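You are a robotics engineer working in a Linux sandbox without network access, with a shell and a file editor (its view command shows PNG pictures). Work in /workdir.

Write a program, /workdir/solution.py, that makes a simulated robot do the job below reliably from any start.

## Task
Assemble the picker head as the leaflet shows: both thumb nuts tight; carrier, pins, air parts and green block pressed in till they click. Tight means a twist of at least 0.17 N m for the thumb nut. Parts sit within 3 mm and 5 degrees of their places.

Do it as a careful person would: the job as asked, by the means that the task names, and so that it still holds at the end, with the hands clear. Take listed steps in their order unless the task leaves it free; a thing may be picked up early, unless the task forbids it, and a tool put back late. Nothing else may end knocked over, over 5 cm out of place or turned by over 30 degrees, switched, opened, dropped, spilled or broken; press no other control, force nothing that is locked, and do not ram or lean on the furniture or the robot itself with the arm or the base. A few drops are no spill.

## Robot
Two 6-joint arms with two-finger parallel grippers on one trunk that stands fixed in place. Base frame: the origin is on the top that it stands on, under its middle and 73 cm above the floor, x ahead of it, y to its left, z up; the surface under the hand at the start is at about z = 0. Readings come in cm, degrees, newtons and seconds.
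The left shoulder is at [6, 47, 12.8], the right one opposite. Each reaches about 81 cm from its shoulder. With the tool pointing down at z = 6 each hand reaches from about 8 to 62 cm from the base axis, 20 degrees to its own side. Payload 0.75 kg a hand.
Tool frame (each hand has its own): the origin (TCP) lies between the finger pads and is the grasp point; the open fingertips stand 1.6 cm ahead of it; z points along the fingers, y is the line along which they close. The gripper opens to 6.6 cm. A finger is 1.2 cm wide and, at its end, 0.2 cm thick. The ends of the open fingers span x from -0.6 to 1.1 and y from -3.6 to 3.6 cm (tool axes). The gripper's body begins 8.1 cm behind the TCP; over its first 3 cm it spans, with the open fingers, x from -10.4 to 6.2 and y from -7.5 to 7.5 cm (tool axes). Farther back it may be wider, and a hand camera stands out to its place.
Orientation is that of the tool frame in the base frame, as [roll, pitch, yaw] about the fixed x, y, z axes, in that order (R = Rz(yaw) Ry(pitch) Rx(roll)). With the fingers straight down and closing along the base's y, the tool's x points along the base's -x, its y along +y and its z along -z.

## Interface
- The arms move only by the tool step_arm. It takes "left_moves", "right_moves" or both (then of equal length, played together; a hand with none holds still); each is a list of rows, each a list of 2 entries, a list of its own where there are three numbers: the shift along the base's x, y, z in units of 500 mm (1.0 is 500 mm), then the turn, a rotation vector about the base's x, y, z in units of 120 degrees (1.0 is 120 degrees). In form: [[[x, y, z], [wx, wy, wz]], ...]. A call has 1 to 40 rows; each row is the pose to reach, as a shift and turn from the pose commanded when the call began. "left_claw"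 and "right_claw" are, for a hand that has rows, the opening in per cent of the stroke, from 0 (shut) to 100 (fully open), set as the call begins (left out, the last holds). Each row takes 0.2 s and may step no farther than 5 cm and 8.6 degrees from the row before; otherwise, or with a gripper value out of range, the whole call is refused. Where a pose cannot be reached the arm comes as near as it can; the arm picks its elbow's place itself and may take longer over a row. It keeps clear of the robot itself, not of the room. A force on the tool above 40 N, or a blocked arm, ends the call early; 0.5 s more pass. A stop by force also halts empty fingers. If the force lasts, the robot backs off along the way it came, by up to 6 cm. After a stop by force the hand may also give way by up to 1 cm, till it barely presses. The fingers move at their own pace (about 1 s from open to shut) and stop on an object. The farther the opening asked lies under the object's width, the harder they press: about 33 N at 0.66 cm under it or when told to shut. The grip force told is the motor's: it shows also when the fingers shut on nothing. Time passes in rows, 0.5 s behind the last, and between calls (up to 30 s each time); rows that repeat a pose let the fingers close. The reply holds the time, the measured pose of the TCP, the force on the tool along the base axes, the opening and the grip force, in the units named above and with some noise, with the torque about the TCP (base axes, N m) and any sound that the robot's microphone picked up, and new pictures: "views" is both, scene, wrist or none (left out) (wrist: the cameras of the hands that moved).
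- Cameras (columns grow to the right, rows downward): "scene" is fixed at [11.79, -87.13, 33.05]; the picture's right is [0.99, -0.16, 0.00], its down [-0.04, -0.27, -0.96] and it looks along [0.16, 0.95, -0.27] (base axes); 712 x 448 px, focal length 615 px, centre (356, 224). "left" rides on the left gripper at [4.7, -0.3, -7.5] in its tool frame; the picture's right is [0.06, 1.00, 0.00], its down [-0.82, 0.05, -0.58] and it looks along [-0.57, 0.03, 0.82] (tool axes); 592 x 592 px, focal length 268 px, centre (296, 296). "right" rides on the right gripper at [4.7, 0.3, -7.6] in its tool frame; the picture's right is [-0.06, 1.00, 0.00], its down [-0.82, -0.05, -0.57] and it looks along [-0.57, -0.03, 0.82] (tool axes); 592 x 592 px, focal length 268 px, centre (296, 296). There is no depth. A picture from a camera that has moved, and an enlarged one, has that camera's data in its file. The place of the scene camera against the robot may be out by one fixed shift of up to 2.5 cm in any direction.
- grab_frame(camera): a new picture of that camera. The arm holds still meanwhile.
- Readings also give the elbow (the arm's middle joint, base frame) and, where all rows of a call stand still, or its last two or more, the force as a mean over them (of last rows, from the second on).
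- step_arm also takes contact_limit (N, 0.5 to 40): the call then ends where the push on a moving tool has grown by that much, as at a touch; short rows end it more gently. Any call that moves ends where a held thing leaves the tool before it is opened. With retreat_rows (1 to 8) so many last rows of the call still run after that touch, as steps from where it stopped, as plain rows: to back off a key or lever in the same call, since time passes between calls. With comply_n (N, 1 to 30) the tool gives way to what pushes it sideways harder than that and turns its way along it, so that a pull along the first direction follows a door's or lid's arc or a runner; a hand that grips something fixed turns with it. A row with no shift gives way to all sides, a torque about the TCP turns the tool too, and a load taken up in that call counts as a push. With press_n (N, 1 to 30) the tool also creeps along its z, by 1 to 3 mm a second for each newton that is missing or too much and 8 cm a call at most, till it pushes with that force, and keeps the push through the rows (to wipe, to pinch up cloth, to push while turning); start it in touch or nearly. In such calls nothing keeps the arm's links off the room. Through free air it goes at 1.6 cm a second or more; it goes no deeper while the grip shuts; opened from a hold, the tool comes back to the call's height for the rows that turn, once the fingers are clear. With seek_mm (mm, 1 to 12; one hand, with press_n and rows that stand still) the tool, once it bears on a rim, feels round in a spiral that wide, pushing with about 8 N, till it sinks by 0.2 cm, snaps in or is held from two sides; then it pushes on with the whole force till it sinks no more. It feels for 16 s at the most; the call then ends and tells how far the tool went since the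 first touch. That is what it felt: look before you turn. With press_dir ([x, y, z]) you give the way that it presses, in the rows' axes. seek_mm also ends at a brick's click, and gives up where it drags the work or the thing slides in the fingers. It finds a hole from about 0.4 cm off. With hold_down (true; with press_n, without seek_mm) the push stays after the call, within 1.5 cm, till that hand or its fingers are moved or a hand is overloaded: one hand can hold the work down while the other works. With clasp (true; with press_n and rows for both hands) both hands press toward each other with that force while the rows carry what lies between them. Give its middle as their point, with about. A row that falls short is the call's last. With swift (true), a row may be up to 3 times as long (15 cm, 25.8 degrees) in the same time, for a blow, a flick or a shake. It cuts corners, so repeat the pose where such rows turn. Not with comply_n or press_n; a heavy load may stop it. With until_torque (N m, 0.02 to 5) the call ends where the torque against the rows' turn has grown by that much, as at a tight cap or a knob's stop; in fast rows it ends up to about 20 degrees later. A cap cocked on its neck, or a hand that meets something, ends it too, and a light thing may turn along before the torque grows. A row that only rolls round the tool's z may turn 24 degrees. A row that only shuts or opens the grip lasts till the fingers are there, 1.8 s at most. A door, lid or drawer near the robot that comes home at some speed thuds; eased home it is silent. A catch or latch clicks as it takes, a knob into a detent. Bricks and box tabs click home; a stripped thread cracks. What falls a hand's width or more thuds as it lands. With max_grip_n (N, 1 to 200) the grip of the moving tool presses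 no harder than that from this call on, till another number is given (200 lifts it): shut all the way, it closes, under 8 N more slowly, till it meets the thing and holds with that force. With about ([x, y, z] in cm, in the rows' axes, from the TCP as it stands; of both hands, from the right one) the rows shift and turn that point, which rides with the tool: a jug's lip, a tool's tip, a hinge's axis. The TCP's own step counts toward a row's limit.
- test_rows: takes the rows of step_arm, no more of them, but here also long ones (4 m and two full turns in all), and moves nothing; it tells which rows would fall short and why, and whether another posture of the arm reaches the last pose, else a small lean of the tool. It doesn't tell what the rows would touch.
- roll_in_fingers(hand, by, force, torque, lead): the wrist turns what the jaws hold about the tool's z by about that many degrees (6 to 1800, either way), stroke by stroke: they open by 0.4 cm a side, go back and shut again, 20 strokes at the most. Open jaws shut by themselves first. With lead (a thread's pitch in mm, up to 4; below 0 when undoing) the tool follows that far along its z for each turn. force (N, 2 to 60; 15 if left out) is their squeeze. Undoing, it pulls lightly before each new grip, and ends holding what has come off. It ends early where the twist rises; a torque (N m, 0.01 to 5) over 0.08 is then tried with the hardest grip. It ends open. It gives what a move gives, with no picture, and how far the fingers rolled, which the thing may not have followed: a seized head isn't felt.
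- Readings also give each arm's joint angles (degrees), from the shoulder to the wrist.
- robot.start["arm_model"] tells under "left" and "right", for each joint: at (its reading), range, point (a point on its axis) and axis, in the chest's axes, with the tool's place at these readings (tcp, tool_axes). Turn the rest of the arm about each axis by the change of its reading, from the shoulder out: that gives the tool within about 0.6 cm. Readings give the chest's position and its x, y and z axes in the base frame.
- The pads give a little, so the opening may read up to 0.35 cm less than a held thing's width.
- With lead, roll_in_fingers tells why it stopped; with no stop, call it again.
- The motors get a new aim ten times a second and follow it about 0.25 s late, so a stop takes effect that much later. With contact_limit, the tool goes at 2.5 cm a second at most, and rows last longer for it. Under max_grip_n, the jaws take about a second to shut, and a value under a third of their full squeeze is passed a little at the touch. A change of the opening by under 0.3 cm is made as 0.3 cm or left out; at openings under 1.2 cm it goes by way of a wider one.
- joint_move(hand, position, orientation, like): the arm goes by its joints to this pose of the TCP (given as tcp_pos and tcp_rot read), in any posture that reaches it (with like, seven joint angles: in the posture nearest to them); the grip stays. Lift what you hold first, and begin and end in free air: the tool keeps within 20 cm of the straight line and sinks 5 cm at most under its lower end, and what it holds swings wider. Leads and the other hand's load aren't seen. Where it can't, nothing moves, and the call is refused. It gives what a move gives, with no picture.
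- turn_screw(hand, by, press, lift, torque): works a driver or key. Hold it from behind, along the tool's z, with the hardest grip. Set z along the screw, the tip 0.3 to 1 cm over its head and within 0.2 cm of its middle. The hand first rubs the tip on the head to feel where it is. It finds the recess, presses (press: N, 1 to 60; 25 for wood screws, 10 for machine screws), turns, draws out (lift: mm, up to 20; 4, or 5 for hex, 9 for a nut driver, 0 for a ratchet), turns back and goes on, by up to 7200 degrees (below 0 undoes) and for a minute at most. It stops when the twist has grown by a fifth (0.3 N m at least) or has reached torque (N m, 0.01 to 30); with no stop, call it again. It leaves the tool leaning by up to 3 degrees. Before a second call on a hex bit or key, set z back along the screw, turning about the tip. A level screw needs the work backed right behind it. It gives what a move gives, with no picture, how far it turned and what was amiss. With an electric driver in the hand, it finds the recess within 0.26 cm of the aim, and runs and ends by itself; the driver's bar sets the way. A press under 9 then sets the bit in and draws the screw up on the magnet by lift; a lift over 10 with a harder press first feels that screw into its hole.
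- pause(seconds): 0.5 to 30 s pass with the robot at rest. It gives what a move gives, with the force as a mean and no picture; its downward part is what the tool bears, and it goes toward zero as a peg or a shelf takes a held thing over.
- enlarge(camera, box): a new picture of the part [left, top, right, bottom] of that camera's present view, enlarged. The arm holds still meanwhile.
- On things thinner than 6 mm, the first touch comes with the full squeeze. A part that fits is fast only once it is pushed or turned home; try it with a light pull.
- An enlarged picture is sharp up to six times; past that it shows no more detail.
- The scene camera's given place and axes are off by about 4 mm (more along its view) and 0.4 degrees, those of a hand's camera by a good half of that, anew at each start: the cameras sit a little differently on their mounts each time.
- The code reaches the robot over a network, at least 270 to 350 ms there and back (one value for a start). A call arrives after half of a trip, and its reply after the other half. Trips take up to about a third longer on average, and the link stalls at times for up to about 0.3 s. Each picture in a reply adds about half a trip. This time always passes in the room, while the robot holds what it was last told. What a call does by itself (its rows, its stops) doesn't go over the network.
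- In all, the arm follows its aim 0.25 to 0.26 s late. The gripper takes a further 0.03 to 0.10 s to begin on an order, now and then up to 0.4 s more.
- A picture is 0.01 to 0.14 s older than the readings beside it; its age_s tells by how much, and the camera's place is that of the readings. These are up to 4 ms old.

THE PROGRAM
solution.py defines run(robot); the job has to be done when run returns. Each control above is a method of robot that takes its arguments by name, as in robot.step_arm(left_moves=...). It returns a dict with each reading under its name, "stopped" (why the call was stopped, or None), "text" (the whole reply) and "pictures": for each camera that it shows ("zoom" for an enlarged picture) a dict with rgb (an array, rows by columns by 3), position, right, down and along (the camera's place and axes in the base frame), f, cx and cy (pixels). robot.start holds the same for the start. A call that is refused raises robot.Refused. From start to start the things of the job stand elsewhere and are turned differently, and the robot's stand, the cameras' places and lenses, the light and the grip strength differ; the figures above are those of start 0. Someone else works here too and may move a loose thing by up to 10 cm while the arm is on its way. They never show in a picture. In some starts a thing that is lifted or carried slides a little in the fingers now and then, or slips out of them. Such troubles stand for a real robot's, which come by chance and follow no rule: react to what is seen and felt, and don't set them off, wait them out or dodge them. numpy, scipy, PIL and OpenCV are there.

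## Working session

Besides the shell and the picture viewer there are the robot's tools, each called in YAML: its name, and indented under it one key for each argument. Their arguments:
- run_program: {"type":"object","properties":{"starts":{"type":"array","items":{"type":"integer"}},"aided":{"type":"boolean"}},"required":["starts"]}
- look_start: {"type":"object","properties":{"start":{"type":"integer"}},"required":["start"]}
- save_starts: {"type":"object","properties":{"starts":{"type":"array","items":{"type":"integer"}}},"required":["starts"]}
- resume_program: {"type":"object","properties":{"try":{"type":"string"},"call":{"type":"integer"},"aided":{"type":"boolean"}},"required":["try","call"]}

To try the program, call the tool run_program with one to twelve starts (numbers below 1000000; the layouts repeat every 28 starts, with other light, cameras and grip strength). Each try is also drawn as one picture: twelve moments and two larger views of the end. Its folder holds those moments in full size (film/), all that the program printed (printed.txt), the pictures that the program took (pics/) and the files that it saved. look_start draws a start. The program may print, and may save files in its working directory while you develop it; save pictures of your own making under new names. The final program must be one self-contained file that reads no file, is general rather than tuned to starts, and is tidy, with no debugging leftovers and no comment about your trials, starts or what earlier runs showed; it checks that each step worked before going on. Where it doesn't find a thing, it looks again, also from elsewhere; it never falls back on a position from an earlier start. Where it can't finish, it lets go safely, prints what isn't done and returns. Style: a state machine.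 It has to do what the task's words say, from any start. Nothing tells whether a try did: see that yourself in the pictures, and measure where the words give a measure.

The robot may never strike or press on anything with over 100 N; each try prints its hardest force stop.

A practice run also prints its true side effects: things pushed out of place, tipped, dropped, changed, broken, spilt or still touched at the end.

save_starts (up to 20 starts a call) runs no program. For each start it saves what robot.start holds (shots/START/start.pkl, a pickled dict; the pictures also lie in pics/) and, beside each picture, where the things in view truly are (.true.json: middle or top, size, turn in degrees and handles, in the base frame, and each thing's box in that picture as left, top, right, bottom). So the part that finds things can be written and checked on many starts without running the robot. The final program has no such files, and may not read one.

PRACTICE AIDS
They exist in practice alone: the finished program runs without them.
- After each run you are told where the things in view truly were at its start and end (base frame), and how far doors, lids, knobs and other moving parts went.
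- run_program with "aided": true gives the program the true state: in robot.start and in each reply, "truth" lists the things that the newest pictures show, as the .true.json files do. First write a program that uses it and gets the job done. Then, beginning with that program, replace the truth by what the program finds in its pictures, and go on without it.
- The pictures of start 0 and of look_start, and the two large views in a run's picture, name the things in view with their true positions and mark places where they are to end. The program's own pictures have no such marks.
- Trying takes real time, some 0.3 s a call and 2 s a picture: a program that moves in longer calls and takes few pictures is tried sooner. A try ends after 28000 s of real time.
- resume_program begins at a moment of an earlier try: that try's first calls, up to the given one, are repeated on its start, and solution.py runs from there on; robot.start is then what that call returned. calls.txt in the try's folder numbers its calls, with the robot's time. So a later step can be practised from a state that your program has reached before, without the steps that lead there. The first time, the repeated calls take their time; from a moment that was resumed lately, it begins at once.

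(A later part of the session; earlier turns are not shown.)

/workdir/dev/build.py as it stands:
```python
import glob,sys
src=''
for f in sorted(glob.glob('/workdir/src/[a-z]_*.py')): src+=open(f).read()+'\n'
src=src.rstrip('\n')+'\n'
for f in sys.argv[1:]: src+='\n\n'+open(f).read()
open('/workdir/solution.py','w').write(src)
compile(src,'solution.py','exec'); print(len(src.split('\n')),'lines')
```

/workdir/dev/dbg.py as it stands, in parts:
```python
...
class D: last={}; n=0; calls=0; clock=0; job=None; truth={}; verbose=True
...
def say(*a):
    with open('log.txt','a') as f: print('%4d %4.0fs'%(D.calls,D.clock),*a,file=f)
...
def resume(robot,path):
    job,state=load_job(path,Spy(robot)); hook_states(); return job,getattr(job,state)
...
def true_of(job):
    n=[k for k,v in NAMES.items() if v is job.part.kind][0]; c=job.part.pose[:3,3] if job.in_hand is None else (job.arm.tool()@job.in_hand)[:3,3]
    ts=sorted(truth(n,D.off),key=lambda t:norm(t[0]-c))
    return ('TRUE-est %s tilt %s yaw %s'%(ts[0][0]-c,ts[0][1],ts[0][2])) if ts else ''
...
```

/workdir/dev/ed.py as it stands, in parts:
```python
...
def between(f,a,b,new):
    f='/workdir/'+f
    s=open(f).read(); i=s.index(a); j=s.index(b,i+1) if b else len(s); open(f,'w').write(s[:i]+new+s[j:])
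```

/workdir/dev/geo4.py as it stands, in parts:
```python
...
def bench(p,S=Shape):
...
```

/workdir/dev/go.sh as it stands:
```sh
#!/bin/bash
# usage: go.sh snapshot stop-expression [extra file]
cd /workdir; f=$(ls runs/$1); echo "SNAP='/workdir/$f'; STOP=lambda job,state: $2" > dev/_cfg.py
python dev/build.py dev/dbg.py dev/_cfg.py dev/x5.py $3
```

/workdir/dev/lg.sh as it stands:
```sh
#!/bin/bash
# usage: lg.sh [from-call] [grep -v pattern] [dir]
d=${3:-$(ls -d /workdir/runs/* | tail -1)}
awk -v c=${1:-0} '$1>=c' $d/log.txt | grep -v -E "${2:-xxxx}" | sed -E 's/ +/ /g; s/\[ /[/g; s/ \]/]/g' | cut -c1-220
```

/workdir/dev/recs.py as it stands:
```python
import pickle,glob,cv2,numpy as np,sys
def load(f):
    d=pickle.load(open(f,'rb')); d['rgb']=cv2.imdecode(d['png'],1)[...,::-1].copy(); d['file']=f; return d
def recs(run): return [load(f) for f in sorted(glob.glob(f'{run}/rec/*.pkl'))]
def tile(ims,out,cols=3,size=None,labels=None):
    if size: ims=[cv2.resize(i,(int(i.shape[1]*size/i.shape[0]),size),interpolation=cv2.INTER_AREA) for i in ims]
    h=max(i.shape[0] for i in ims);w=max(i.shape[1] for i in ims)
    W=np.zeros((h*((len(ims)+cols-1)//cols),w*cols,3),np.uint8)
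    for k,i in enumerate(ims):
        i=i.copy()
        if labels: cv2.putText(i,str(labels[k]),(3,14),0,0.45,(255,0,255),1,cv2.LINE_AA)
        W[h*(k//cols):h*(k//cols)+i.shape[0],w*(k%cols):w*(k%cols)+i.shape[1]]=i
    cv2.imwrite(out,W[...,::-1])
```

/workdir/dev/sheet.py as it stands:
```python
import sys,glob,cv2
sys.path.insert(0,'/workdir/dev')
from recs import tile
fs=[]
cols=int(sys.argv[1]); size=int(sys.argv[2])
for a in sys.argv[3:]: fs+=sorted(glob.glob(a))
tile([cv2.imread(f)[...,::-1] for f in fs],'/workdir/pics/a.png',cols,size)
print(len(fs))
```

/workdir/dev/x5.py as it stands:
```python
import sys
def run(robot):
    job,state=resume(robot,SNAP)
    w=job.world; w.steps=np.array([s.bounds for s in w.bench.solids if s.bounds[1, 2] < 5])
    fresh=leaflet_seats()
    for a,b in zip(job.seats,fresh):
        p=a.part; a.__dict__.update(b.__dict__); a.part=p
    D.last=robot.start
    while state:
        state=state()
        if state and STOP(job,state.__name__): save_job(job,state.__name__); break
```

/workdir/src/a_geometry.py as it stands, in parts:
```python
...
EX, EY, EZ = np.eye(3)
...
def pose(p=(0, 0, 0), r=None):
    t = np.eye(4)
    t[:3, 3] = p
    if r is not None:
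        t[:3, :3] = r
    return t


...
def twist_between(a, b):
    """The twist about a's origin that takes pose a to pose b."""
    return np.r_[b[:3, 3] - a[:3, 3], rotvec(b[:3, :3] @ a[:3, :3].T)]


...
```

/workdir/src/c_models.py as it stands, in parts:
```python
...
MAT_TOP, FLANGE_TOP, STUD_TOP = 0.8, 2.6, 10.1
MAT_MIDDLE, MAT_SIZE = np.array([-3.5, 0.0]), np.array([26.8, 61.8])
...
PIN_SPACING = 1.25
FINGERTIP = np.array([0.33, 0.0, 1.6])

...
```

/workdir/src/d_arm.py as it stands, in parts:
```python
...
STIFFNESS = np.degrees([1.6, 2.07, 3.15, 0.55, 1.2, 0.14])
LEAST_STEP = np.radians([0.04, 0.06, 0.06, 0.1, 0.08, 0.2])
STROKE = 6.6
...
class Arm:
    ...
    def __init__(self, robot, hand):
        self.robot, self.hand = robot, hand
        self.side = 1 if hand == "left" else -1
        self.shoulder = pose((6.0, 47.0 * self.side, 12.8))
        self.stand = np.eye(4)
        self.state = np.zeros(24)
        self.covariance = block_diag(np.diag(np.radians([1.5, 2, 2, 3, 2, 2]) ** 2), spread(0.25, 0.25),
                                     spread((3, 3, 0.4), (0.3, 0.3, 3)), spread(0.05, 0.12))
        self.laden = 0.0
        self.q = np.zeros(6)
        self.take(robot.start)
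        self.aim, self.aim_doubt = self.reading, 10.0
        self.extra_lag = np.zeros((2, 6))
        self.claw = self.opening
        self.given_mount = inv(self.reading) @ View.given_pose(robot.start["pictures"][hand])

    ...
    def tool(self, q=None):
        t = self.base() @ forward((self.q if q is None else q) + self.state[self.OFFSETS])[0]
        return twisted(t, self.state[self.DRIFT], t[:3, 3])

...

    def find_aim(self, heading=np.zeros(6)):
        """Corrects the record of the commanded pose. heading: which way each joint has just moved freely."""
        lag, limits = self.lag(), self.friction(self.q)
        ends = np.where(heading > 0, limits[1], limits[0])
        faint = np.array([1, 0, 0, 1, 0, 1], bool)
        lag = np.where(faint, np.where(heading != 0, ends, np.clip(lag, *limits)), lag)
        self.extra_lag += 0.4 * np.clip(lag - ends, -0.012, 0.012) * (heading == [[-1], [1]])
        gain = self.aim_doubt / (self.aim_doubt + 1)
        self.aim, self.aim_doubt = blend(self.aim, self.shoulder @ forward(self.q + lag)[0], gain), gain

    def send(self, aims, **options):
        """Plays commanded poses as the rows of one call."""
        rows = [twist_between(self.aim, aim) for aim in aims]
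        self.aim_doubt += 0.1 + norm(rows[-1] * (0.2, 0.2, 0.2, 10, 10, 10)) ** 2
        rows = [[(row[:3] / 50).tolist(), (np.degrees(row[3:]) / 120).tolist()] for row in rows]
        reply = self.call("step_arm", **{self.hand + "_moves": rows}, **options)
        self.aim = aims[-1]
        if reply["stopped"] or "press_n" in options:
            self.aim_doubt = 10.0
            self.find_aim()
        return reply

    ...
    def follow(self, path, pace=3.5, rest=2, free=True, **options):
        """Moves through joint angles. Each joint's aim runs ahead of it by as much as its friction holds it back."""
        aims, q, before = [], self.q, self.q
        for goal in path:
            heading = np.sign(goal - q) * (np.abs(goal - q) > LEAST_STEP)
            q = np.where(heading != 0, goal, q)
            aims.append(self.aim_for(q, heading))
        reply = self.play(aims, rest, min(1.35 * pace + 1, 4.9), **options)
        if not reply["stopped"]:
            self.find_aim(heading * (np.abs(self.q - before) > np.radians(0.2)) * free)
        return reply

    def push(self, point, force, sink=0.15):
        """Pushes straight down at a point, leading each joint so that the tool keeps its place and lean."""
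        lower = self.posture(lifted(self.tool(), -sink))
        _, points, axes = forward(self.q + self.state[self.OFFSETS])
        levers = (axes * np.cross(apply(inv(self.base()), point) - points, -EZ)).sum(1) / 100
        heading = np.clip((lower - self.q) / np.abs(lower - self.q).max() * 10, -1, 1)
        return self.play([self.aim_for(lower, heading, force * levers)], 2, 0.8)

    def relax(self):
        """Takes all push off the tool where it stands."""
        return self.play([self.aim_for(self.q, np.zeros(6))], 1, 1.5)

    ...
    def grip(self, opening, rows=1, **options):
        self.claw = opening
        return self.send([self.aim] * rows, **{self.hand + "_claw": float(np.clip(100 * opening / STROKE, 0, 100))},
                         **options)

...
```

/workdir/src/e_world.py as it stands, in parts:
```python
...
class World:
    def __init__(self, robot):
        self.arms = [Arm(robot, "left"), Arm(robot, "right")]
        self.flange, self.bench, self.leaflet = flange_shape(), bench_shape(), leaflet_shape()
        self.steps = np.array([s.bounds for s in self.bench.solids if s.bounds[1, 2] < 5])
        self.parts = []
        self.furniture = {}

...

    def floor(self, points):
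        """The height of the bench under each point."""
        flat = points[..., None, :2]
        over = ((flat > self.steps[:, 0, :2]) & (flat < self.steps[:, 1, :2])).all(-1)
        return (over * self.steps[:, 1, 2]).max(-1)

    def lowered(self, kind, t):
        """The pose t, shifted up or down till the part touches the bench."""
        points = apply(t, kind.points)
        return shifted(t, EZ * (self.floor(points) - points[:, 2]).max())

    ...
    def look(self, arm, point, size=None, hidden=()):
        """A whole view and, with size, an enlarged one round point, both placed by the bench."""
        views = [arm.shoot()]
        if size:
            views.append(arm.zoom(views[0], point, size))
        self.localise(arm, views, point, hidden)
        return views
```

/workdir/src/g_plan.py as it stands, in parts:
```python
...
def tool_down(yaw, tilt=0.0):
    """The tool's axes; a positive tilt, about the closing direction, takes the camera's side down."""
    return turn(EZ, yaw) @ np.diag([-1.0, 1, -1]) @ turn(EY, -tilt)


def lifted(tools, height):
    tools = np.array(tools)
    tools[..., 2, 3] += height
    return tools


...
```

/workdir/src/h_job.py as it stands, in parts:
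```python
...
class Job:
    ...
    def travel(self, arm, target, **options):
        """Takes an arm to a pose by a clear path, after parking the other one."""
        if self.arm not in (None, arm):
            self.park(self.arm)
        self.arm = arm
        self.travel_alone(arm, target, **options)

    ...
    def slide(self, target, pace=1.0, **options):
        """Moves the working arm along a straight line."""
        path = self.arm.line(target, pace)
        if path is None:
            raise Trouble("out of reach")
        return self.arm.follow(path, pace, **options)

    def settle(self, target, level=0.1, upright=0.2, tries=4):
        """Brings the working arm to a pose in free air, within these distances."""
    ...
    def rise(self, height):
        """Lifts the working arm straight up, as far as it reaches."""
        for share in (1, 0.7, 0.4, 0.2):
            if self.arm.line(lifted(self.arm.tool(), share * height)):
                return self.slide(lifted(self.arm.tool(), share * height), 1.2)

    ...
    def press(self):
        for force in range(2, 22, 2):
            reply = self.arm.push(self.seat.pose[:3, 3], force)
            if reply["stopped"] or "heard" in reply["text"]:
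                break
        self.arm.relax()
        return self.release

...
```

```bash
cd /workdir && dev/lg.sh 0 'PLAN|grip [0-9.]+ -> [0-9.]+ 0|localise 0.[6-9]'
```

```text
 95 0s CHOOSE air fitting
 95 0s leg green block right cost 1.9 legs 1 pick [-17.41 -12.43 2.46] z[-0.48 0.5 -0.72] x[0.64 -0.35 -0.68] open 4.5 place [2.6 -9.19 4.45] z[0. 0.61 -0.79] x[0. 0.79 0.61] costs [0.79 1.12] cpu 0.0
 95 0s APPROACH green block
 98 195s recognise green block 0.79 [-18.12 -11.63 1.25] z[0.75 -0.62 0.23] x[0.59 0.79 0.19] cpu 2.1
 98 195s leg green block right cost 1.7 legs 1 pick [-17.38 -12.46 2.41] z[-0.5 0.53 -0.68] x[0.64 -0.31 -0.71] open 4.5 place [2.6 -9.09 4.57] z[0. 0.5 -0.87] x[0. 0.87 0.5] costs [0.96 0.72] cpu 0.0
 98 195s GRASP green block
 100 202s slide [-17.38 -12.46 4.41] err [0.14 0.05 -0.17 -0.48 0.19 -0.23] F [1. 1. 4.] TRUE-est [-0.08 0.03 -0.15] tilt 76 yaw 180.0
 101 204s slide [-17.38 -12.46 3.11] err [-0.16 -0.11 0.04 0.24 -0.19 -0.02] F [2. 1. 5.] TRUE-est [-0.08 0.03 -0.15] tilt 76 yaw 180.0
 102 205s slide [-17.38 -12.46 3.11] err [0. -0.04 0.09 -0.16 -0.24 -0.07] F [-6. -8. 2.] TRUE-est [-0.08 0.03 -0.15] tilt 76 yaw 180.0
 103 207s slide [-17.38 -12.46 2.41] err [0.09 -0.17 0. -0. -0.04 -0.1] F [1. 1. 4.] TRUE-est [-0.08 0.03 -0.15] tilt 76 yaw 180.0
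 104 208s slide [-17.38 -12.46 2.41] err [-0. 0.02 0.01 0.01 0.28 -0.17] F [-4. -8. 3.] TRUE-est [-0.08 0.03 -0.15] tilt 76 yaw 180.0
 105 210s grip 0.00 -> 2.89 33.3
 106 212s slide [-17.37 -12.39 6.43] err [0.08 0.09 0.13 0.21 -0.17 0.29] F [-1. 0. -8.] TRUE-est [-0.09 0.08 -0.19] tilt 75 yaw 180.0
 106 212s CARRY green block
 108 223s ALIGN green block
 109 225s slide [2.6 -9.11 6.24] err [0.11 0.13 0.03 -0.1 0.24 -0.12] F [8. 10. -3.] TRUE-est [-0.01 0.17 -0.16] tilt 1 yaw -90.0
 111 225s held 0.94 change [0.19 0.01 0.19 -0.45 8.35 -0.47] cpu 0.2
 111 225s miss [0.13 0.41 1.68 8.33 -0.46 0.08] TRUE-est [-0.03 -0.11 -0.01] tilt 1 yaw -90.0
 112 228s slide [2.61 -9.15 6.46] err [0.07 -0.11 -0.13 -0.37 0.08 0.12] F [-9. -12. -1.] TRUE-est [0.04 -0.18 0.01] tilt 8 yaw -90.0
 114 228s held 0.96 change [0. -0.01 0.01 0.2 0. 0.01] cpu 0.3
 114 228s miss [0.08 -0.09 1.58 -0.47 0.23 0.26] TRUE-est [0.02 -0.21 -0.] tilt 8 yaw -90.0
 114 228s INSERT green block
 115 231s slide [2.61 -9.16 6.02] err [-0.04 -0.04 0.22 0.15 0.03 -0.07] F [11. 13. -1.] TRUE-est [-0.06 -0.16 -0.1] tilt 7 yaw -90.0
 116 232s slide [2.61 -9.16 6.02] err [-0.01 -0.04 -0.02 -0.05 -0.05 -0.01] F [-7. -10. -0.] TRUE-est [0.01 -0.16 -0.06] tilt 7 yaw -90.0
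 117 234s slide [2.61 -9.16 5.17] err [0.09 0.18 0.41 0.47 -0.15 -0.31] F [2. 2. 7.] TRUE-est [0. -0.19 -0.04] tilt 7 yaw -90.0
 117 234s PRESS green block
 118 236s push (2,) miss [0.04 0.33 0.78 0.77 -0.16 -0.39] F [0.7 1.4 8.] T [-0.11 0.12 0.07] TRUE-est [-0.04 -0.13 -0.01] tilt 6 yaw -90.0
 119 237s push (4,) miss [-0.01 0.35 0.57 0.86 -0.06 -0.04] F [-1.5 -1.3 9.9] T [-0.08 -0.03 0.01] TRUE-est [0.01 -0.15 0.01] tilt 6 yaw -90.0
 120 239s ! step_arm None | heard: snap
 120 239s push (6,) miss [-0.03 0.3 0.15 1.06 -0.13 0.25] F [4.9 6.3 13.] T [-0.1 0.07 0.11] TRUE-est [0.03 -0.2 -0.08] tilt 6 yaw -90.0
 121 241s push () miss [-0.01 0.29 0.14 1.06 -0.13 0.16] F [-2. -0.2 -4.9] T [0.15 -0.22 -0.08] TRUE-est [0.01 -0.19 -0.07] tilt 6 yaw -90.0
 121 241s RELEASE green block
 123 244s slide [2.6 -8.87 10.44] err [0.24 0.18 0.17 0.34 -0.16 0.] F [-0. 0. -7.] TRUE-est [0.01 -0.19 -0.07] tilt 6 yaw -90.0
 123 244s VERIFY green block
 125 244s verify TRUE-est [0. 0.1 0.07] tilt 6 yaw -90.0
 125 244s CHOOSE green block
 125 244s leg code reader right cost 3.4 legs 2 pick [16.05 -28.87 1.96] z[-0.42 0.09 -0.9] x[-0.89 0.14 0.43] open 4.5 place [-9.47 -15.31 4.97] z[-0.75 0.43 -0.5] x[0.43 -0.25 -0.87] costs [0.31 1.1 0.01 0.01] cpu 0.1
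 125 244s APPROACH code reader
 128 251s recognise code reader 0.78 [14.61 -28.6 1.18] z[0.98 -0.16 0.06] x[0.16 0.99 0.02] cpu 1.5
 128 251s leg code reader right cost 3.5 legs 2 pick [16.08 -28.86 1.89] z[-0.44 0.09 -0.9] x[-0.88 0.14 0.45] open 4.5 place [-9.47 -15.31 4.97] z[-0.75 0.43 -0.5] x[0.43 -0.25 -0.87] costs [0.43 1.1 0.01 0.01] cpu 0.1
 128 251s GRASP code reader
 130 257s slide [16.08 -28.86 3.89] err [0.16 0.07 0.09 0.34 0.14 0.01] F [2. 1. 4.] TRUE-est [0.09 -0. 0.02] tilt 90 yaw 3.0
 131 259s slide [16.08 -28.86 3.89] err [0.18 0.06 0. -0.3 0.01 -0.07] F [0. -0. -5.] TRUE-est [0.09 -0. 0.02] tilt 90 yaw 3.0
 132 260s slide [16.08 -28.86 3.89] err [0.19 0.05 0.33 0.44 -0.49 -0.05] F [24. 12. -1.] TRUE-est [0.09 -0. 0.02] tilt 90 yaw 3.0
 133 262s slide [16.08 -28.86 3.89] err [-0.09 -0.09 -0.25 0.09 0.16 -0.1] F [2. 1. 2.] TRUE-est [0.09 -0. 0.02] tilt 90 yaw 3.0
 134 264s slide [16.08 -28.86 2.59] err [-0.13 -0.03 -0.25 -0.24 0.31 0.15] F [-5. -3. 2.] TRUE-est [0.09 -0. 0.02] tilt 90 yaw 3.0
 135 265s slide [16.08 -28.86 1.89] err [0. -0.04 -0.04 -0.08 0.19 0.18] F [-5. -2. 3.] TRUE-est [0.09 -0. 0.02] tilt 90 yaw 3.0
 136 267s grip 0.00 -> 2.94 33.2
 137 269s slide [16.07 -29.23 5.55] err [0.07 0.09 0.21 0.17 -0.55 -0.16] F [2. 1. -7.] TRUE-est [0.08 0.07 0.02] tilt 90 yaw 15.0
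 137 269s CARRY code reader
 138 277s SET_DOWN code reader
 140 277s held 0.74 change [-0.05 0.01 0.02 -0.19 -0.82 1.17] cpu 0.3
 140 277s miss [-12.06 -23.4 2.75 0.88 3.28 60.27] TRUE-est [-0.04 -0. -0.05] tilt 3 yaw 151.0
 141 281s slide [-9.75 -15.16 5.76] err [-0. -0.02 -0.11 0.07 -0.22 0.06] F [3. 1. 3.] TRUE-est [-0. 0.02 -0.02] tilt 5 yaw 150.0
 142 282s slide [-9.75 -15.16 4.91] err [-0.05 0.06 0.12 -0.18 0.14 0.07] F [-9. -10. 5.] TRUE-est [0.05 -0.05 -0.] tilt 5 yaw 150.0
 143 284s slide [-9.75 -15.16 4.91] err [-0.02 0.09 0.12 -0.05 0.08 0.02] F [4. 4. 1.] TRUE-est [0.02 0.01 -0.] tilt 5 yaw 150.0
 145 287s slide [-9.62 -15.05 10.53] err [0.17 -0.14 0.4 0.22 -0.74 -0.02] F [-0. 0. -7.] TRUE-est [0.22 -0.09 -0.1] tilt 0 yaw 150.0
 145 287s leg code reader left cost 0.0 legs 1 pick [-10.36 -14.72 5.18] z[0.06 -0.04 -1.] x[0.86 -0.5 0.07] open 4.5 place [2.6 8.59 5.67] z[-0. -0.07 -1.] x[-0. -1. 0.07] costs [0. 0.01] cpu 0.0
 145 287s APPROACH code reader
 150 306s recognise code reader 0.92 [-9.82 -15.05 3.42] z[0. -0. 1.] x[0.5 0.86 -0.] cpu 0.8
 150 306s leg code reader left cost 0.0 legs 1 pick [-10.15 -14.86 5.09] z[0.06 -0.04 -1.] x[0.86 -0.5 0.07] open 4.5 place [2.6 8.59 5.67] z[-0. -0.07 -1.] x[-0. -1. 0.07] costs [0.01 0.01] cpu 0.0
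 150 306s GRASP code reader
 152 312s slide [-10.15 -14.86 7.09] err [-0.12 0.3 -0.52 0.55 0.09 -0.13] F [3. -9. 4.] TRUE-est [0.02 0.05 -0.02] tilt 0 yaw 150.0
 153 313s slide [-10.15 -14.86 7.09] err [0.1 0.1 -0.03 0.1 -0.12 -0.02] F [-7. 22. -3.] TRUE-est [0.02 0.05 -0.02] tilt 0 yaw 150.0
 154 315s slide [-10.15 -14.86 5.79] err [-0.03 -0.02 -0.11 0.01 -0.05 -0.1] F [2. -5. 5.] TRUE-est [0.02 0.05 -0.02] tilt 0 yaw 150.0
 155 316s slide [-10.15 -14.86 5.09] err [-0.02 -0.02 0.03 0.01 -0.05 -0.14] F [2. -5. 5.] TRUE-est [0.02 0.05 -0.02] tilt 0 yaw 150.0
 156 318s grip 0.00 -> 2.92 33.1
 157 320s slide [-10.16 -14.85 9.05] err [0.02 -0.16 0. 0.24 0.17 0.29] F [-1. 2. -8.] TRUE-est [0. 0.01 -0.12] tilt 0 yaw 150.0
 157 320s CARRY code reader
 159 333s ALIGN code reader
 160 334s slide [2.6 8.6 7.64] err [0.05 -0.04 -0.17 0.34 0.2 0.08] F [2. -1. 5.] TRUE-est [-0.05 0.03 -0.03] tilt 0 yaw 90.0
 162 334s held 0.79 change [0.01 0.01 0.04 -0.06 0.11 -0.12] cpu 0.3
 162 334s miss [0.04 -0.06 1.73 0.3 0.18 0.18] TRUE-est [-0.04 0.06 -0.03] tilt 0 yaw 90.0
 162 334s INSERT code reader
 163 338s slide [2.61 8.61 6.38] err [0.06 -0.09 0.16 0.09 0.2 0.03] F [3. -2. 15.] TRUE-est [0.05 -0.02 0.04] tilt 0 yaw 90.0
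 164 340s slide [2.61 8.61 5.58] err [-0. -0.06 0.45 -0.32 -0.49 0.01] F [-0. 1. 8.] TRUE-est [-0.01 0.07 -0.06] tilt 1 yaw 90.0
 164 340s RELEASE code reader
 166 344s slide [2.74 8.4 11.5] err [0.57 -0.52 0.84 -1.08 -1.09 -0.15] F [-1. 1. -8.] TRUE-est [-0.01 0.07 -0.36] tilt 0 yaw 90.0
 166 344s VERIFY code reader
 168 344s verify TRUE-est [0. 0. 0.] tilt 0 yaw 90.0
 168 344s CHOOSE code reader
```

```bash
cd /workdir && ls runs/018_start1/dbg runs/018_start1/pics | grep -v json | tr '\n' ' '; python dev/sheet.py 3 560 'runs/018_start1/dbg/0098*' 'runs/018_start1/dbg/011*' 'runs/018_start1/dbg/016*' $(ls runs/018_start1/pics/*zoom.png | sed -n '4p;$p')
```

```text
runs/018_start1/dbg: 0098_000_rec.jpg 0111_001_held.jpg 0114_002_held.jpg 0128_003_rec.jpg 0140_004_held.jpg 0150_005_rec.jpg 0162_006_held.jpg  runs/018_start1/pics: 119_zoom.png 122_right.png 123_zoom.png 137_right.png 138_zoom.png 140_right.png 141_zoom.png 152_right.png 153_zoom.png 156_right.png 157_zoom.png 169_right.png 170_zoom.png 181_left.png 182_zoom.png 194_left.png 195_zoom.png 201_left.png 202_zoom.png 6
```

View /workdir/pics/a.png

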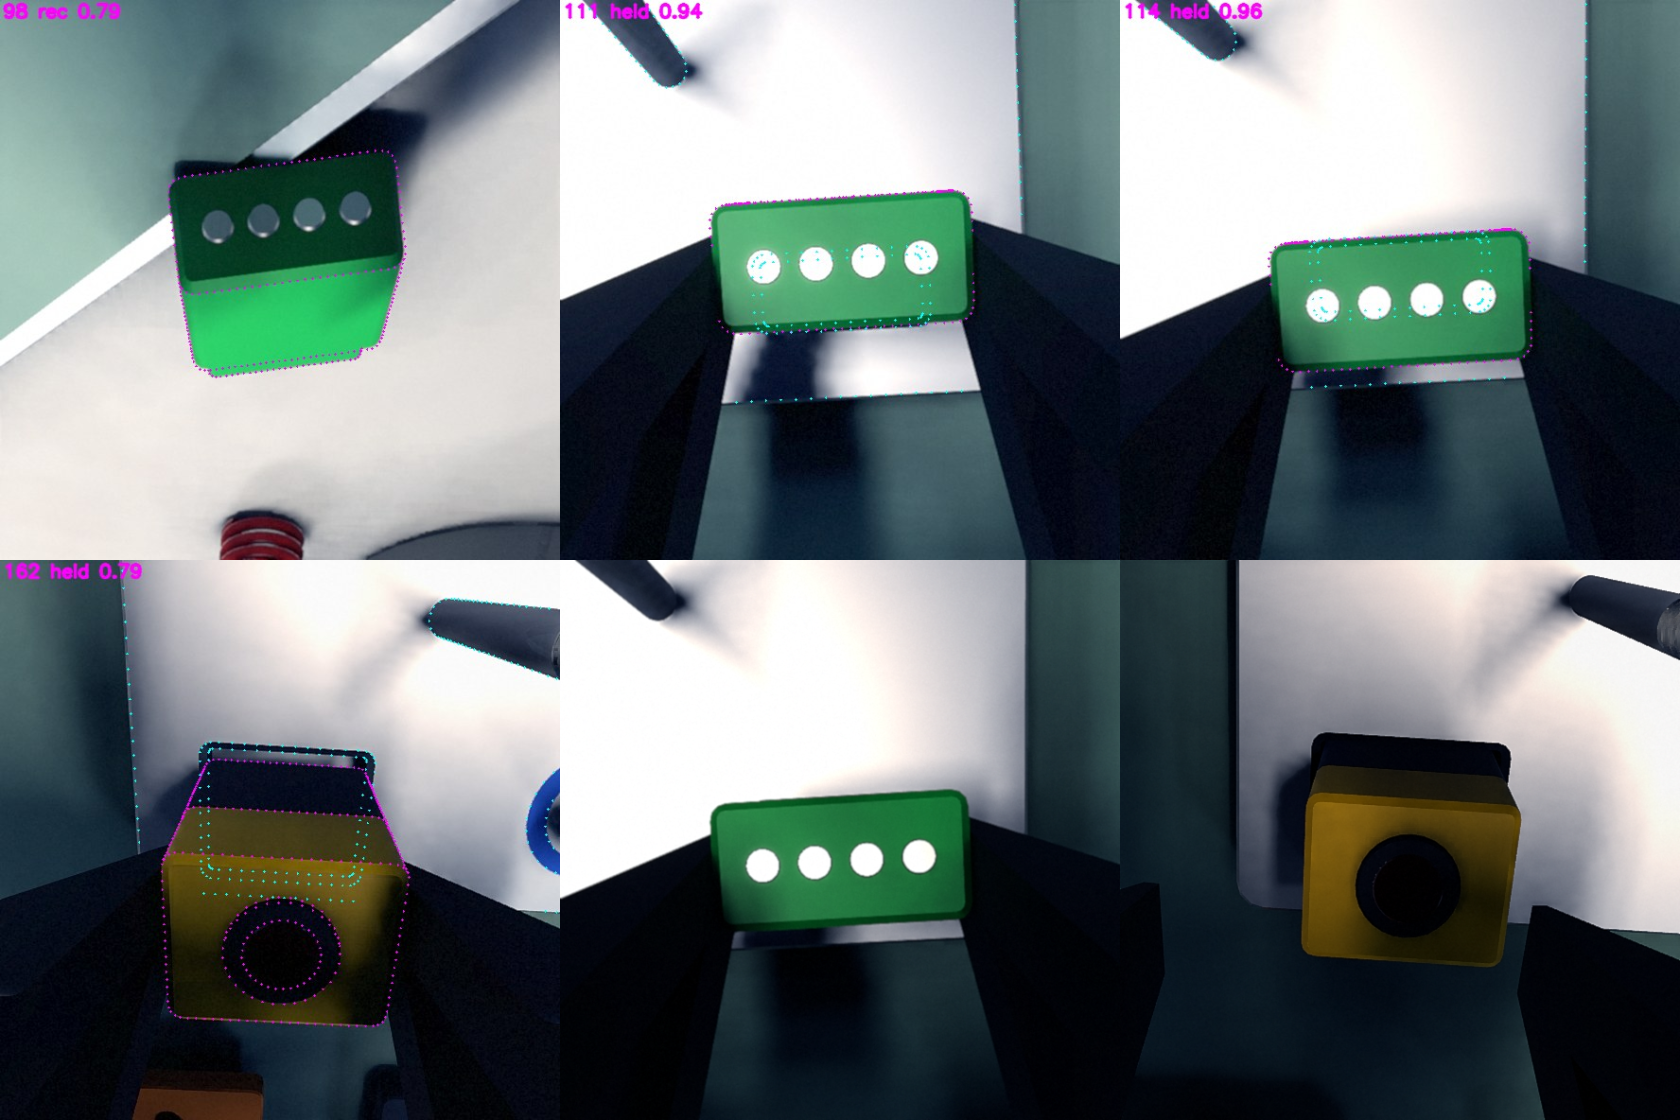

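```bash
cd /workdir && cat > dev/x6.py <<'E'
def run(robot):
    job,state=resume(robot,'/workdir/runs/018_start1/st/0125_choose.pkl')
    arm,seat=job.arm,job.seat; D.last=robot.start
    top=seat.pose[:3,3]+EZ*1.55
    R=tool_down(-90)
    T=pose(top-R@FINGERTIP,R)
    job.travel(arm,lifted(T,5)); arm.grip(0,3)
    job.world.look(arm,top,7)
    job.settle(lifted(T,0.5)); job.slide(T,0.4,free=False)
    job.miss=lambda: twist_between(T,arm.tool())
    for f in (3,8,14,20): arm.push(top,f)
    arm.relax(); job.rise(4); job.world.look(arm,top,7); say(true_of(job))
E
python dev/build.py dev/dbg.py dev/x6.py
```

```text
1884 lines
```

resume_program:
  try: "018_start1"
  call: 125
  aided: true

```text
start 1: the program ran to its end; ended at 269 s after 15 calls; force stops 1, the hardest at 40 N; side effects: none; picture: runs/019_start1/film.png
truly, at the start (base frame, cm): insulating plate middle [37.8, 30.5, 2.0], turned -90.0 degrees; cylinder block middle [21.0, 30.5, 3.1], turned -90.0 degrees; return spring middle [7.3, 3.4, 1.1], turned 7.0 degrees; brass piston middle [18.1, 7.3, 3.5], turned 90.0 degrees; end plate middle [29.4, 30.5, 2.0], turned -90.0 degrees; code reader middle [47.2, -19.6, 1.2], turned 3.0 degrees; thumb nut middle [13.1, 20.8, 0.8], turned 100.0 degrees; thumb nut middle [16.5, -13.6, 1.6], turned -24.0 degrees; pin carrier middle [25.4, -13.8, 2.0], turned -65.0 degrees; gripper pin middle [38.5, -8.0, 3.6], turned -90.0 degrees; gripper pin middle [38.5, -11.0, 3.6], turned -90.0 degrees; gripper pin middle [38.5, -14.0, 3.6], turned -90.0 degrees; gripper pin middle [38.5, -17.0, 3.6], turned -90.0 degrees; air fitting middle [22.1, -20.9, 1.5], turned 137.0 degrees; air silencer middle [18.4, -21.6, 1.5], turned -160.0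 degrees; terminal block middle [14.3, -2.6, 1.1], turned 180.0 degrees
truly, at the end (base frame, cm): insulating plate middle [37.8, 30.5, 2.0], turned -90.0 degrees; cylinder block middle [21.0, 30.5, 3.1], turned -90.0 degrees; return spring middle [7.3, 3.4, 1.1], turned 7.0 degrees; brass piston middle [18.1, 7.3, 3.5], turned 90.0 degrees; end plate middle [29.4, 30.5, 2.0], turned -90.0 degrees; code reader middle [47.2, -19.6, 1.2], turned 3.0 degrees; thumb nut middle [13.1, 20.8, 0.8], turned 100.0 degrees; thumb nut middle [16.5, -13.6, 1.6], turned -24.0 degrees; pin carrier middle [25.4, -13.8, 2.0], turned -65.0 degrees; gripper pin middle [38.5, -8.0, 3.6], turned -90.0 degrees; gripper pin middle [38.5, -11.0, 3.6], turned -90.0 degrees; gripper pin middle [38.5, -14.0, 3.6], turned -90.0 degrees; gripper pin middle [38.5, -17.0, 3.6], turned -90.0 degrees; air fitting middle [28.9, 16.8, 3.5], turned 123.0 degrees; air silencer middle [28.9, 1.2, 3.5], turned 65.0 degrees; terminal block middle [35.1, 0.8, 3.2], turned -90.0 degrees
```

```bash
cd /workdir && dev/lg.sh 0 'PLAN|grip [0-9.]+ -> [0-9.]+ 0|localise 0.[6-9]'
```

```text
 127 250s grip 0.00 -> 0.00 26.2
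 130 254s slide [2.6 -8.53 6.88] err [-0.05 -0.21 -0.11 -0.38 0.15 -0.06] F [-2. -2. 3.] TRUE-est [0. 0.1 0.07] tilt 4 yaw -90.0
 131 255s slide [2.6 -8.53 6.88] err [0.07 0.02 0.08 -0.09 -0.05 0.13] F [-11. -18. -2.] TRUE-est [0. 0.1 0.07] tilt 4 yaw -90.0
 132 257s slide [2.6 -8.53 6.38] err [0.04 -0.04 0.16 0.12 -0.25 0.09] F [11. 17. 7.] TRUE-est [0. 0.1 0.07] tilt 4 yaw -90.0
 133 259s push (3,) miss [0.04 -0.12 0.13 0.12 -0.34 0.2] F [-3.8 -6.5 8.2] T [0.03 -0.05 0.03] TRUE-est [0. 0.1 0.07] tilt 2 yaw -90.0
 134 261s push (8,) miss [0.02 -0.16 0.07 0.02 -0.44 0.21] F [-3.8 -6. 17.8] T [0.22 -0.22 -0.02] TRUE-est [0. 0. -0.02] tilt 0 yaw -90.0
 135 263s push (14,) miss [-0. -0.17 0.04 0.12 -0.44 0.22] F [2.3 4. 33.1] T [0.18 -0.17 0.] TRUE-est [0. 0. -0.02] tilt 0 yaw -90.0
 136 264s ! step_arm stopped in row 2 (right hand): the force on the tool passed its limit at 40 N (the readings are from after the stop); the commanded pose is now the measured one | stops so far: 1, the hardest at 40 N
 136 264s push (20,) miss [0.07 -0.3 0.1 0.22 -0.64 0.13] F [-5.3 -8.5 -2.3] T [0.15 -0.17 -0.01] TRUE-est [0. 0. -0.02] tilt 0 yaw -90.0
 137 265s ! step_arm None | stops so far: 1, the hardest at 40 N
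 137 265s push () miss [0.2 -0.12 0.46 0.62 -0.84 0.11] F [-4.8 -7.9 -4.3] T [0.19 -0.22 -0.03] TRUE-est [0. 0. -0.02] tilt 0 yaw -90.0
 138 267s ! step_arm None | stops so far: 1, the hardest at 40 N
 138 267s slide [2.8 -8.65 10.83] err [0.21 0.35 0.82 0.89 -0.7 -0.03] F [-4. -7. -5.] TRUE-est [0. 0. -0.02] tilt 0 yaw -90.0
 140 267s TRUE-est [0. 0. -0.02] tilt 0 yaw -90.0
```

```bash
cd /workdir && python - <<'E'
from dev.ed import *
sub('src/d_arm.py','''            self.aim_doubt = 10.0
            self.find_aim()
''','''            self.aim, self.aim_doubt = self.reading, 10.0
''')
sub('src/d_arm.py','''        if not reply["stopped"]:
            self.find_aim(heading * (np.abs(self.q - before) > np.radians(0.2)) * free)''','''        if free and not reply["stopped"]:
            self.find_aim(heading * (np.abs(self.q - before) > np.radians(0.2)))''')
sub('src/d_arm.py','def find_aim(self, heading=np.zeros(6)):','def find_aim(self, heading):')
sub('src/d_arm.py','heading, force * levers)','heading, LOAD_SHARE * force * levers)')
sub('src/d_arm.py','LEAST_STEP =','LOAD_SHARE = 0.53\nLEAST_STEP =')
between('src/e_world.py','    def floor(self','    def lowered(','''    def floor(self, points):
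        """The height of the bench under each point."""
        over = (np.abs(points[:, None, :2] - LEVELS[:, :2]) < LEVELS[:, 2:4] / 2).all(-1)
        return LEVELS[over.argmax(1), 4]

''')
sub('src/e_world.py','''        self.steps = np.array([s.bounds for s in self.bench.solids if s.bounds[1, 2] < 5])
''','')
sub('src/c_models.py','''FINGERTIP =''','''RACK_TOP, SPACER_TOP = 2.17, 1.6
PIN_HOLES = [(6.0, y) for y in (-17.0, -20.0, -23.0, -26.0)]
SPACERS = [(5.3, 21.5), (-3.1, 21.5)]

# The levels that a part may rest on, from the topmost on: middle, size and height.
LEVELS = np.array([(*at, 1.0, 1.0, 1.0) for at in PIN_HOLES] + [(*at, 4.0, 12.0, SPACER_TOP) for at in SPACERS] + [
    (6.0, -21.5, 2.6, 12.4, RACK_TOP), (-2.0, -21.5, 4.0, 13.15, RACK_TOP), (0, 0, 11.14, 19.92, FLANGE_TOP),
    (*MAT_MIDDLE, *MAT_SIZE, MAT_TOP + 0.03), (0, 0, np.inf, np.inf, 0)])
FINGERTIP =''')
sub('src/h_job.py','range(2, 22, 2)','range(4, 40, 4)')
sub('src/h_job.py','''or "heard" in reply["text"]:''','''or "heard" in reply["text"] or self.arm.force[2] > 32:''')
sub('dev/x5.py','''    w=job.world; w.steps=np.array([s.bounds for s in w.bench.solids if s.bounds[1, 2] < 5])
''','')
E
dev/go.sh 018_start1/st/0168_choose.pkl "job.seat.kind is SPRING"
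```

```text
1891 lines
```

resume_program:
  try: "018_start1"
  call: 168
  aided: true

```text
start 1: the program ran to its end; ended at 447 s after 60 calls; force stops 1, the hardest at 46 N; side effects: none; picture: runs/020_start1/film.png
truly, at the start (base frame, cm): insulating plate middle [37.8, 30.5, 2.0], turned -90.0 degrees; cylinder block middle [21.0, 30.5, 3.1], turned -90.0 degrees; return spring middle [7.3, 3.4, 1.1], turned 7.0 degrees; brass piston middle [18.1, 7.3, 3.5], turned 90.0 degrees; end plate middle [29.4, 30.5, 2.0], turned -90.0 degrees; code reader middle [47.2, -19.6, 1.2], turned 3.0 degrees; thumb nut middle [13.1, 20.8, 0.8], turned 100.0 degrees; thumb nut middle [16.5, -13.6, 1.6], turned -24.0 degrees; pin carrier middle [25.4, -13.8, 2.0], turned -65.0 degrees; gripper pin middle [38.5, -8.0, 3.6], turned -90.0 degrees; gripper pin middle [38.5, -11.0, 3.6], turned -90.0 degrees; gripper pin middle [38.5, -14.0, 3.6], turned -90.0 degrees; gripper pin middle [38.5, -17.0, 3.6], turned -90.0 degrees; air fitting middle [22.1, -20.9, 1.5], turned 137.0 degrees; air silencer middle [18.4, -21.6, 1.5], turned -160.0 degrees; terminal block middle [14.3, -2.6, 1.1], turned 180.0 degrees
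truly, at the end (base frame, cm): insulating plate middle [32.5, 9.0, 3.0], turned -90.0 degrees; cylinder block middle [40.9, 7.7, 4.1], turned -136.0 degrees; return spring middle [7.3, 3.4, 1.1], turned 7.0 degrees; brass piston middle [18.1, 7.3, 3.5], turned 90.0 degrees; end plate middle [29.4, 30.5, 2.0], turned -90.0 degrees; code reader middle [35.2, 17.2, 4.0], turned 90.0 degrees; thumb nut middle [13.1, 20.8, 0.8], turned 100.0 degrees; thumb nut middle [16.5, -13.6, 1.6], turned -24.0 degrees; pin carrier middle [25.4, -13.8, 2.0], turned -65.0 degrees; gripper pin middle [38.5, -8.0, 3.6], turned -90.0 degrees; gripper pin middle [38.5, -11.0, 3.6], turned -90.0 degrees; gripper pin middle [38.5, -14.0, 3.6], turned -90.0 degrees; gripper pin middle [38.5, -17.0, 3.6], turned -90.0 degrees; air fitting middle [28.9, 16.7, 3.5], turned 123.0 degrees; air silencer middle [28.9, 1.1, 3.5], turned 65.0 degrees; terminal block middle [35.1, 0.8, 3.3], turned -90.0 degrees
```

```bash
cd /workdir && dev/lg.sh 0 'PLAN|grip [0-9.]+ -> [0-9.]+ 0|localise 0.[6-9]'; python dev/sheet.py 3 520 'runs/020_start1/dbg/*'
```

```text
 168 0s CHOOSE code reader
 168 0s leg insulating plate left cost 0.0 legs 1 pick [5.3 21.17 3.] z[0. 0. -1.] x[0. 1. 0.] open 6.6 place [0. -0.33 4.5] z[0. 0. -1.] x[0. 1. 0.] costs [0. 0.] cpu 0.0
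 168 0s APPROACH insulating plate
 171 353s recognise insulating plate 0.62 [5.27 21.41 1.99] z[-0. -0. 1.] x[1. 0. 0.] cpu 0.4
 171 353s leg insulating plate left cost 0.0 legs 1 pick [5.27 21.08 2.99] z[0. 0. -1.] x[-0. 1. 0.] open 6.6 place [0. -0.33 4.5] z[0. 0. -1.] x[0. 1. 0.] costs [0. 0.] cpu 0.0
 171 353s GRASP insulating plate
 173 358s slide [5.27 21.08 4.99] err [-0.22 0.03 -0.2 -0.03 -0.03 0.1] F [3. -2. 5.] TRUE-est [0.03 0.09 0.01] tilt 0 yaw -90.0
 174 359s slide [5.27 21.08 4.99] err [0.06 -0. -0. -0.01 0.06 0.12] F [-11. 5. -1.] TRUE-est [0.03 0.09 0.01] tilt 0 yaw -90.0
 175 361s slide [5.27 21.08 3.69] err [-0.04 0.04 0.05 0.03 0.19 0.25] F [3. -1. 5.] TRUE-est [0.03 0.09 0.01] tilt 0 yaw -90.0
 176 362s slide [5.27 21.08 2.99] err [-0.07 -0.07 0.02 0. 0.1 0.01] F [3. -1. 5.] TRUE-est [0.03 0.09 0.01] tilt 0 yaw -90.0
 177 364s grip 0.00 -> 5.10 33.0
 178 366s slide [5.22 20.99 6.97] err [0.18 -0.06 -0.01 0.04 -0.17 0.05] F [-1. 0. -9.] TRUE-est [-0.01 0.15 0.02] tilt 0 yaw -90.0
 178 366s CARRY insulating plate
 179 370s ALIGN insulating plate
 180 372s slide [0. -0.42 12.29] err [0.21 -0.32 0.48 -0.5 -0.51 0.11] F [-1. 2. -5.] TRUE-est [-0.01 0.13 0.02] tilt 1 yaw -90.0
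 181 373s slide [0. -0.42 12.29] err [0.06 0.03 0.02 0.12 -0.09 -0.3] F [10. -14. 2.] TRUE-est [0.04 0.07 -0.02] tilt 0 yaw -91.0
 183 373s held 0.58 change [0.02 0.01 0.01 0.11 -0.25 0.35] cpu 0.2
 183 373s miss [0.07 0.07 8.31 -0.15 0.1 -0.66] TRUE-est [0.03 0.03 -0.01] tilt 0 yaw -91.0
 183 373s INSERT insulating plate
 184 376s slide [-0.01 -0.45 11.85] err [-0.01 0.14 -0.19 0.32 0.1 -0.19] F [2. -2. 5.] TRUE-est [0.01 0.06 0.04] tilt 1 yaw -90.0
 185 378s slide [-0.01 -0.45 11.85] err [0.07 -0.06 0.03 -0.19 -0.01 0.31] F [-2. 2. -8.] TRUE-est [0.03 0.07 0.02] tilt 0 yaw -90.0
 186 379s slide [-0.01 -0.45 11.85] err [-0.09 0.06 -0.1 0.2 0.1 0.12] F [10. -13. 0.] TRUE-est [-0. 0.04 0.05] tilt 0 yaw -90.0
 187 381s slide [-0.01 -0.45 11.85] err [0.04 -0.07 0.23 -0.09 -0.12 0.13] F [-5. 7. -5.] TRUE-est [0.05 0.07 0.02] tilt 0 yaw -90.0
 188 382s slide [-0.01 -0.45 11.85] err [0.02 0.01 -0.13 -0.09 -0.21 0.2] F [7. -9. 3.] TRUE-est [-0.03 0.09 -0.02] tilt 0 yaw -90.0
 189 384s slide [-0.01 -0.45 11.] err [-0.06 0.04 -0.35 0.2 0.1 0.05] F [-0. 1. 3.] TRUE-est [-0.04 0.05 0.05] tilt 0 yaw -90.0
 190 387s slide [-0.01 -0.45 4.4] err [-0.03 0.03 0.11 -0.26 -0.22 -0.04] F [4. -5. 5.] TRUE-est [0.03 0.08 -0.01] tilt 0 yaw -90.0
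 190 387s RELEASE insulating plate
 192 391s slide [-0.13 -0.31 9.84] err [-0.11 0.17 0.12 0.16 0.1 0.24] F [-1. 2. -8.] TRUE-est [0.03 0.08 -0.51] tilt 0 yaw -90.0
 192 391s VERIFY insulating plate
 194 391s verify TRUE-est [0. 0.1 0.] tilt 0 yaw -90.0
 194 391s CHOOSE insulating plate
 194 391s leg cylinder block left cost 0.0 legs 1 pick [-11.5 21.17 4.7] z[0. 0. -1.] x[0. 1. 0.] open 6.6 place [0. -0.33 7.3] z[0. 0. -1.] x[0. 1. 0.] costs [0. 0.] cpu 0.0
 194 391s APPROACH cylinder block
 197 396s recognise cylinder block 0.84 [-11.51 21.48 3.12] z[0. -0. 1.] x[1. 0. -0.] cpu 0.3
 197 396s leg cylinder block left cost 0.0 legs 1 pick [-11.51 21.15 4.72] z[-0. 0. -1.] x[-0. 1. 0.] open 6.6 place [0. -0.33 7.3] z[0. 0. -1.] x[0. 1. 0.] costs [0. 0.] cpu 0.0
 197 396s GRASP cylinder block
 199 401s slide [-11.51 21.15 6.72] err [-0.23 0.02 -0.01 -0.15 -0.1 -0.31] F [2. -0. 6.] TRUE-est [0.01 0.02 -0.02] tilt 0 yaw -90.0
 200 402s slide [-11.51 21.15 6.72] err [-0.03 -0.05 0.14 -0.16 0.09 0.2] F [-7. 6. -3.] TRUE-est [0.01 0.02 -0.02] tilt 0 yaw -90.0
 201 404s slide [-11.51 21.15 5.42] err [0.03 -0.03 0.01 -0.2 -0.35 0.09] F [1. -1. 6.] TRUE-est [0.01 0.02 -0.02] tilt 0 yaw -90.0
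 202 406s slide [-11.51 21.15 4.72] err [0.04 0.05 0.07 -0.21 0.08 0.05] F [1. -2. 7.] TRUE-est [0.01 0.02 -0.02] tilt 0 yaw -90.0
 203 408s grip 0.00 -> 5.16 32.5
 204 410s slide [-11.49 21.22 8.74] err [-0. -0.04 -0.01 0.52 0.15 0.24] F [1. -0. -13.] TRUE-est [0.01 0.05 -0.61] tilt 1 yaw -90.0
 204 410s CARRY cylinder block
 205 414s ALIGN cylinder block
 206 416s slide [-0. -0.26 14.82] err [0.15 0.22 0.87 -0.67 -0.73 0.57] F [1. 9. -6.] TRUE-est [0.03 0.5 -0.57] tilt 20 yaw -89.0
 207 418s slide [-0. -0.26 14.82] err [0.15 0.14 0.94 -0.87 -0.93 0.46] F [-0. 13. 7.] TRUE-est [0.03 0.58 -0.64] tilt 21 yaw -89.0
 209 418s held 0.78 change [0.49 -0. 0.58 0.09 21.42 0.02] cpu 0.2
 209 418s miss [0.17 0.61 7.85 20.58 -0.74 0.61] TRUE-est [0.03 0.09 -0.05] tilt 21 yaw -89.0
 210 421s slide [-0. 0.12 15.52] err [-0.02 -0.01 0.68 -1.1 -1.17 -0.11] F [11. -5. 1.] TRUE-est [0.08 0.55 0.02] tilt 21 yaw -89.0
 211 423s slide [-0. 0.12 15.52] err [-0.21 -0.07 0.77 -0.94 -0.07 0.17] F [-10. 16. -3.] TRUE-est [0.01 0.61 0.02] tilt 21 yaw -90.0
 213 423s held 0.81 change [0.42 0.01 -0.22 -0.11 21.65 -0.07] cpu 0.3
 213 423s miss [-0.2 0.38 8.32 20.77 -0.11 0.3] TRUE-est [-0. 0.12 -0.02] tilt 21 yaw -90.0
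 214 426s slide [-0.01 0.51 15.44] err [-0.08 0.01 0.55 -0.47 -0.39 -0.1] F [7. 3. 5.] TRUE-est [0.07 0.61 0.05] tilt 20 yaw -90.0
 215 428s slide [-0.01 0.51 15.44] err [-0.04 -0.02 0.54 -0.58 -0.4 0.2] F [-2. 12. 4.] TRUE-est [0.03 0.65 0.06] tilt 20 yaw -90.0
 217 428s localise 0.58 n 83 corr [0.02 0. 0.01 0.01 -0.04 0.02]
 217 428s held 0.83 change [0.2 -0.11 -0.48 1.34 19.33 1.05] cpu 0.2
 217 428s miss [-0.12 0.43 8.25 18.77 -0.17 -1.38] TRUE-est [0.12 0.17 -0.15] tilt 20 yaw -90.0
 217 428s INSERT cylinder block
 218 432s slide [0.08 0.7 14.65] err [-0.14 -0.15 1.01 -1.44 -0.44 0.59] F [-2. 11. 10.] TRUE-est [0.12 0.7 -0.08] tilt 22 yaw -88.0
 219 433s slide [0.08 0.7 14.65] err [-0.04 -0.06 0.77 -0.71 -0.61 0.05] F [-12. 14. 3.] TRUE-est [0.12 0.69 -0.03] tilt 23 yaw -88.0
 220 435s slide [0.08 0.7 14.65] err [0.05 0.05 0.4 -0.33 -0.39 0.08] F [1. 8. 8.] TRUE-est [0.14 0.66 -0.05] tilt 23 yaw -88.0
 221 436s slide [0.08 0.7 14.65] err [0.04 0.06 0.35 -0.34 -0.35 0.09] F [-3. 16. 8.] TRUE-est [0.14 0.65 0.] tilt 23 yaw -88.0
 222 438s slide [0.08 0.7 14.65] err [0.08 0.07 0.35 -0.23 -0.38 0.09] F [-5. 16. 8.] TRUE-est [0.11 0.74 -0.1] tilt 23 yaw -88.0
 223 440s slide [0.08 0.7 13.8] err [0.09 0.11 1.1 -0.79 -0.75 0.16] F [-6. 22. 19.] TRUE-est [0.08 0.72 -0.01] tilt 23 yaw -88.0
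 224 442s ! step_arm stopped in row 9 (left hand): the force on the tool passed its limit at 46 N (the readings are from after the stop); the commanded pose is now the measured one | stops so far: 1, the hardest at 46 N 
 224 442s slide [0.08 0.7 7.5] err [0.71 0.51 5.82 -3.14 -2.01 1.49] F [-1. -1. -2.] TRUE-est [0.11 0.89 0.04] tilt 19 yaw -89.0
 224 442s RELEASE cylinder block
 225 444s ! step_arm None | stops so far: 1, the hardest at 46 N
 226 446s ! step_arm None | stops so far: 1, the hardest at 46 N
 226 446s slide [0.73 1.28 18.73] err [0.25 -0.03 -0.21 0.82 0.19 -0.01] F [-1. -1. -8.] TRUE-est [7.61 -1.71 -7.36] tilt 161 yaw -136.0
 226 446s VERIFY cylinder block
 228 446s verify TRUE-est [8.4 -1.3 -1.6] tilt 161 yaw -136.0
 228 446s CHOOSE cylinder block
6
```

```bash
cd /workdir && grep localise runs/020_start1/log.txt
```

```text
 171  353s    localise 0.85 n 359 corr [-0.03 -0.01 -0.01  0.08 -0.03 -0.05]
 183  373s    localise 0.85 n 452 corr [ 0.    0.02 -0.   -0.01  0.08 -0.01]
 194  391s    localise 0.87 n 558 corr [ 0.01  0.02  0.03 -0.01 -0.02 -0.03]
 197  396s    localise 0.88 n 433 corr [-0.02  0.04 -0.03 -0.01  0.   -0.05]
 209  418s    localise 0.68 n 224 corr [-0.01  0.01 -0.01  0.03  0.01 -0.01]
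 213  423s    localise 0.72 n 124 corr [ 0.    0.01  0.    0.06 -0.01 -0.03]
 217  428s    localise 0.58 n 83 corr [ 0.02  0.    0.01  0.01 -0.04  0.02]
 228  446s    localise 0.88 n 165 corr [-0.01  0.02 -0.04  0.14 -0.01 -0.05]
```

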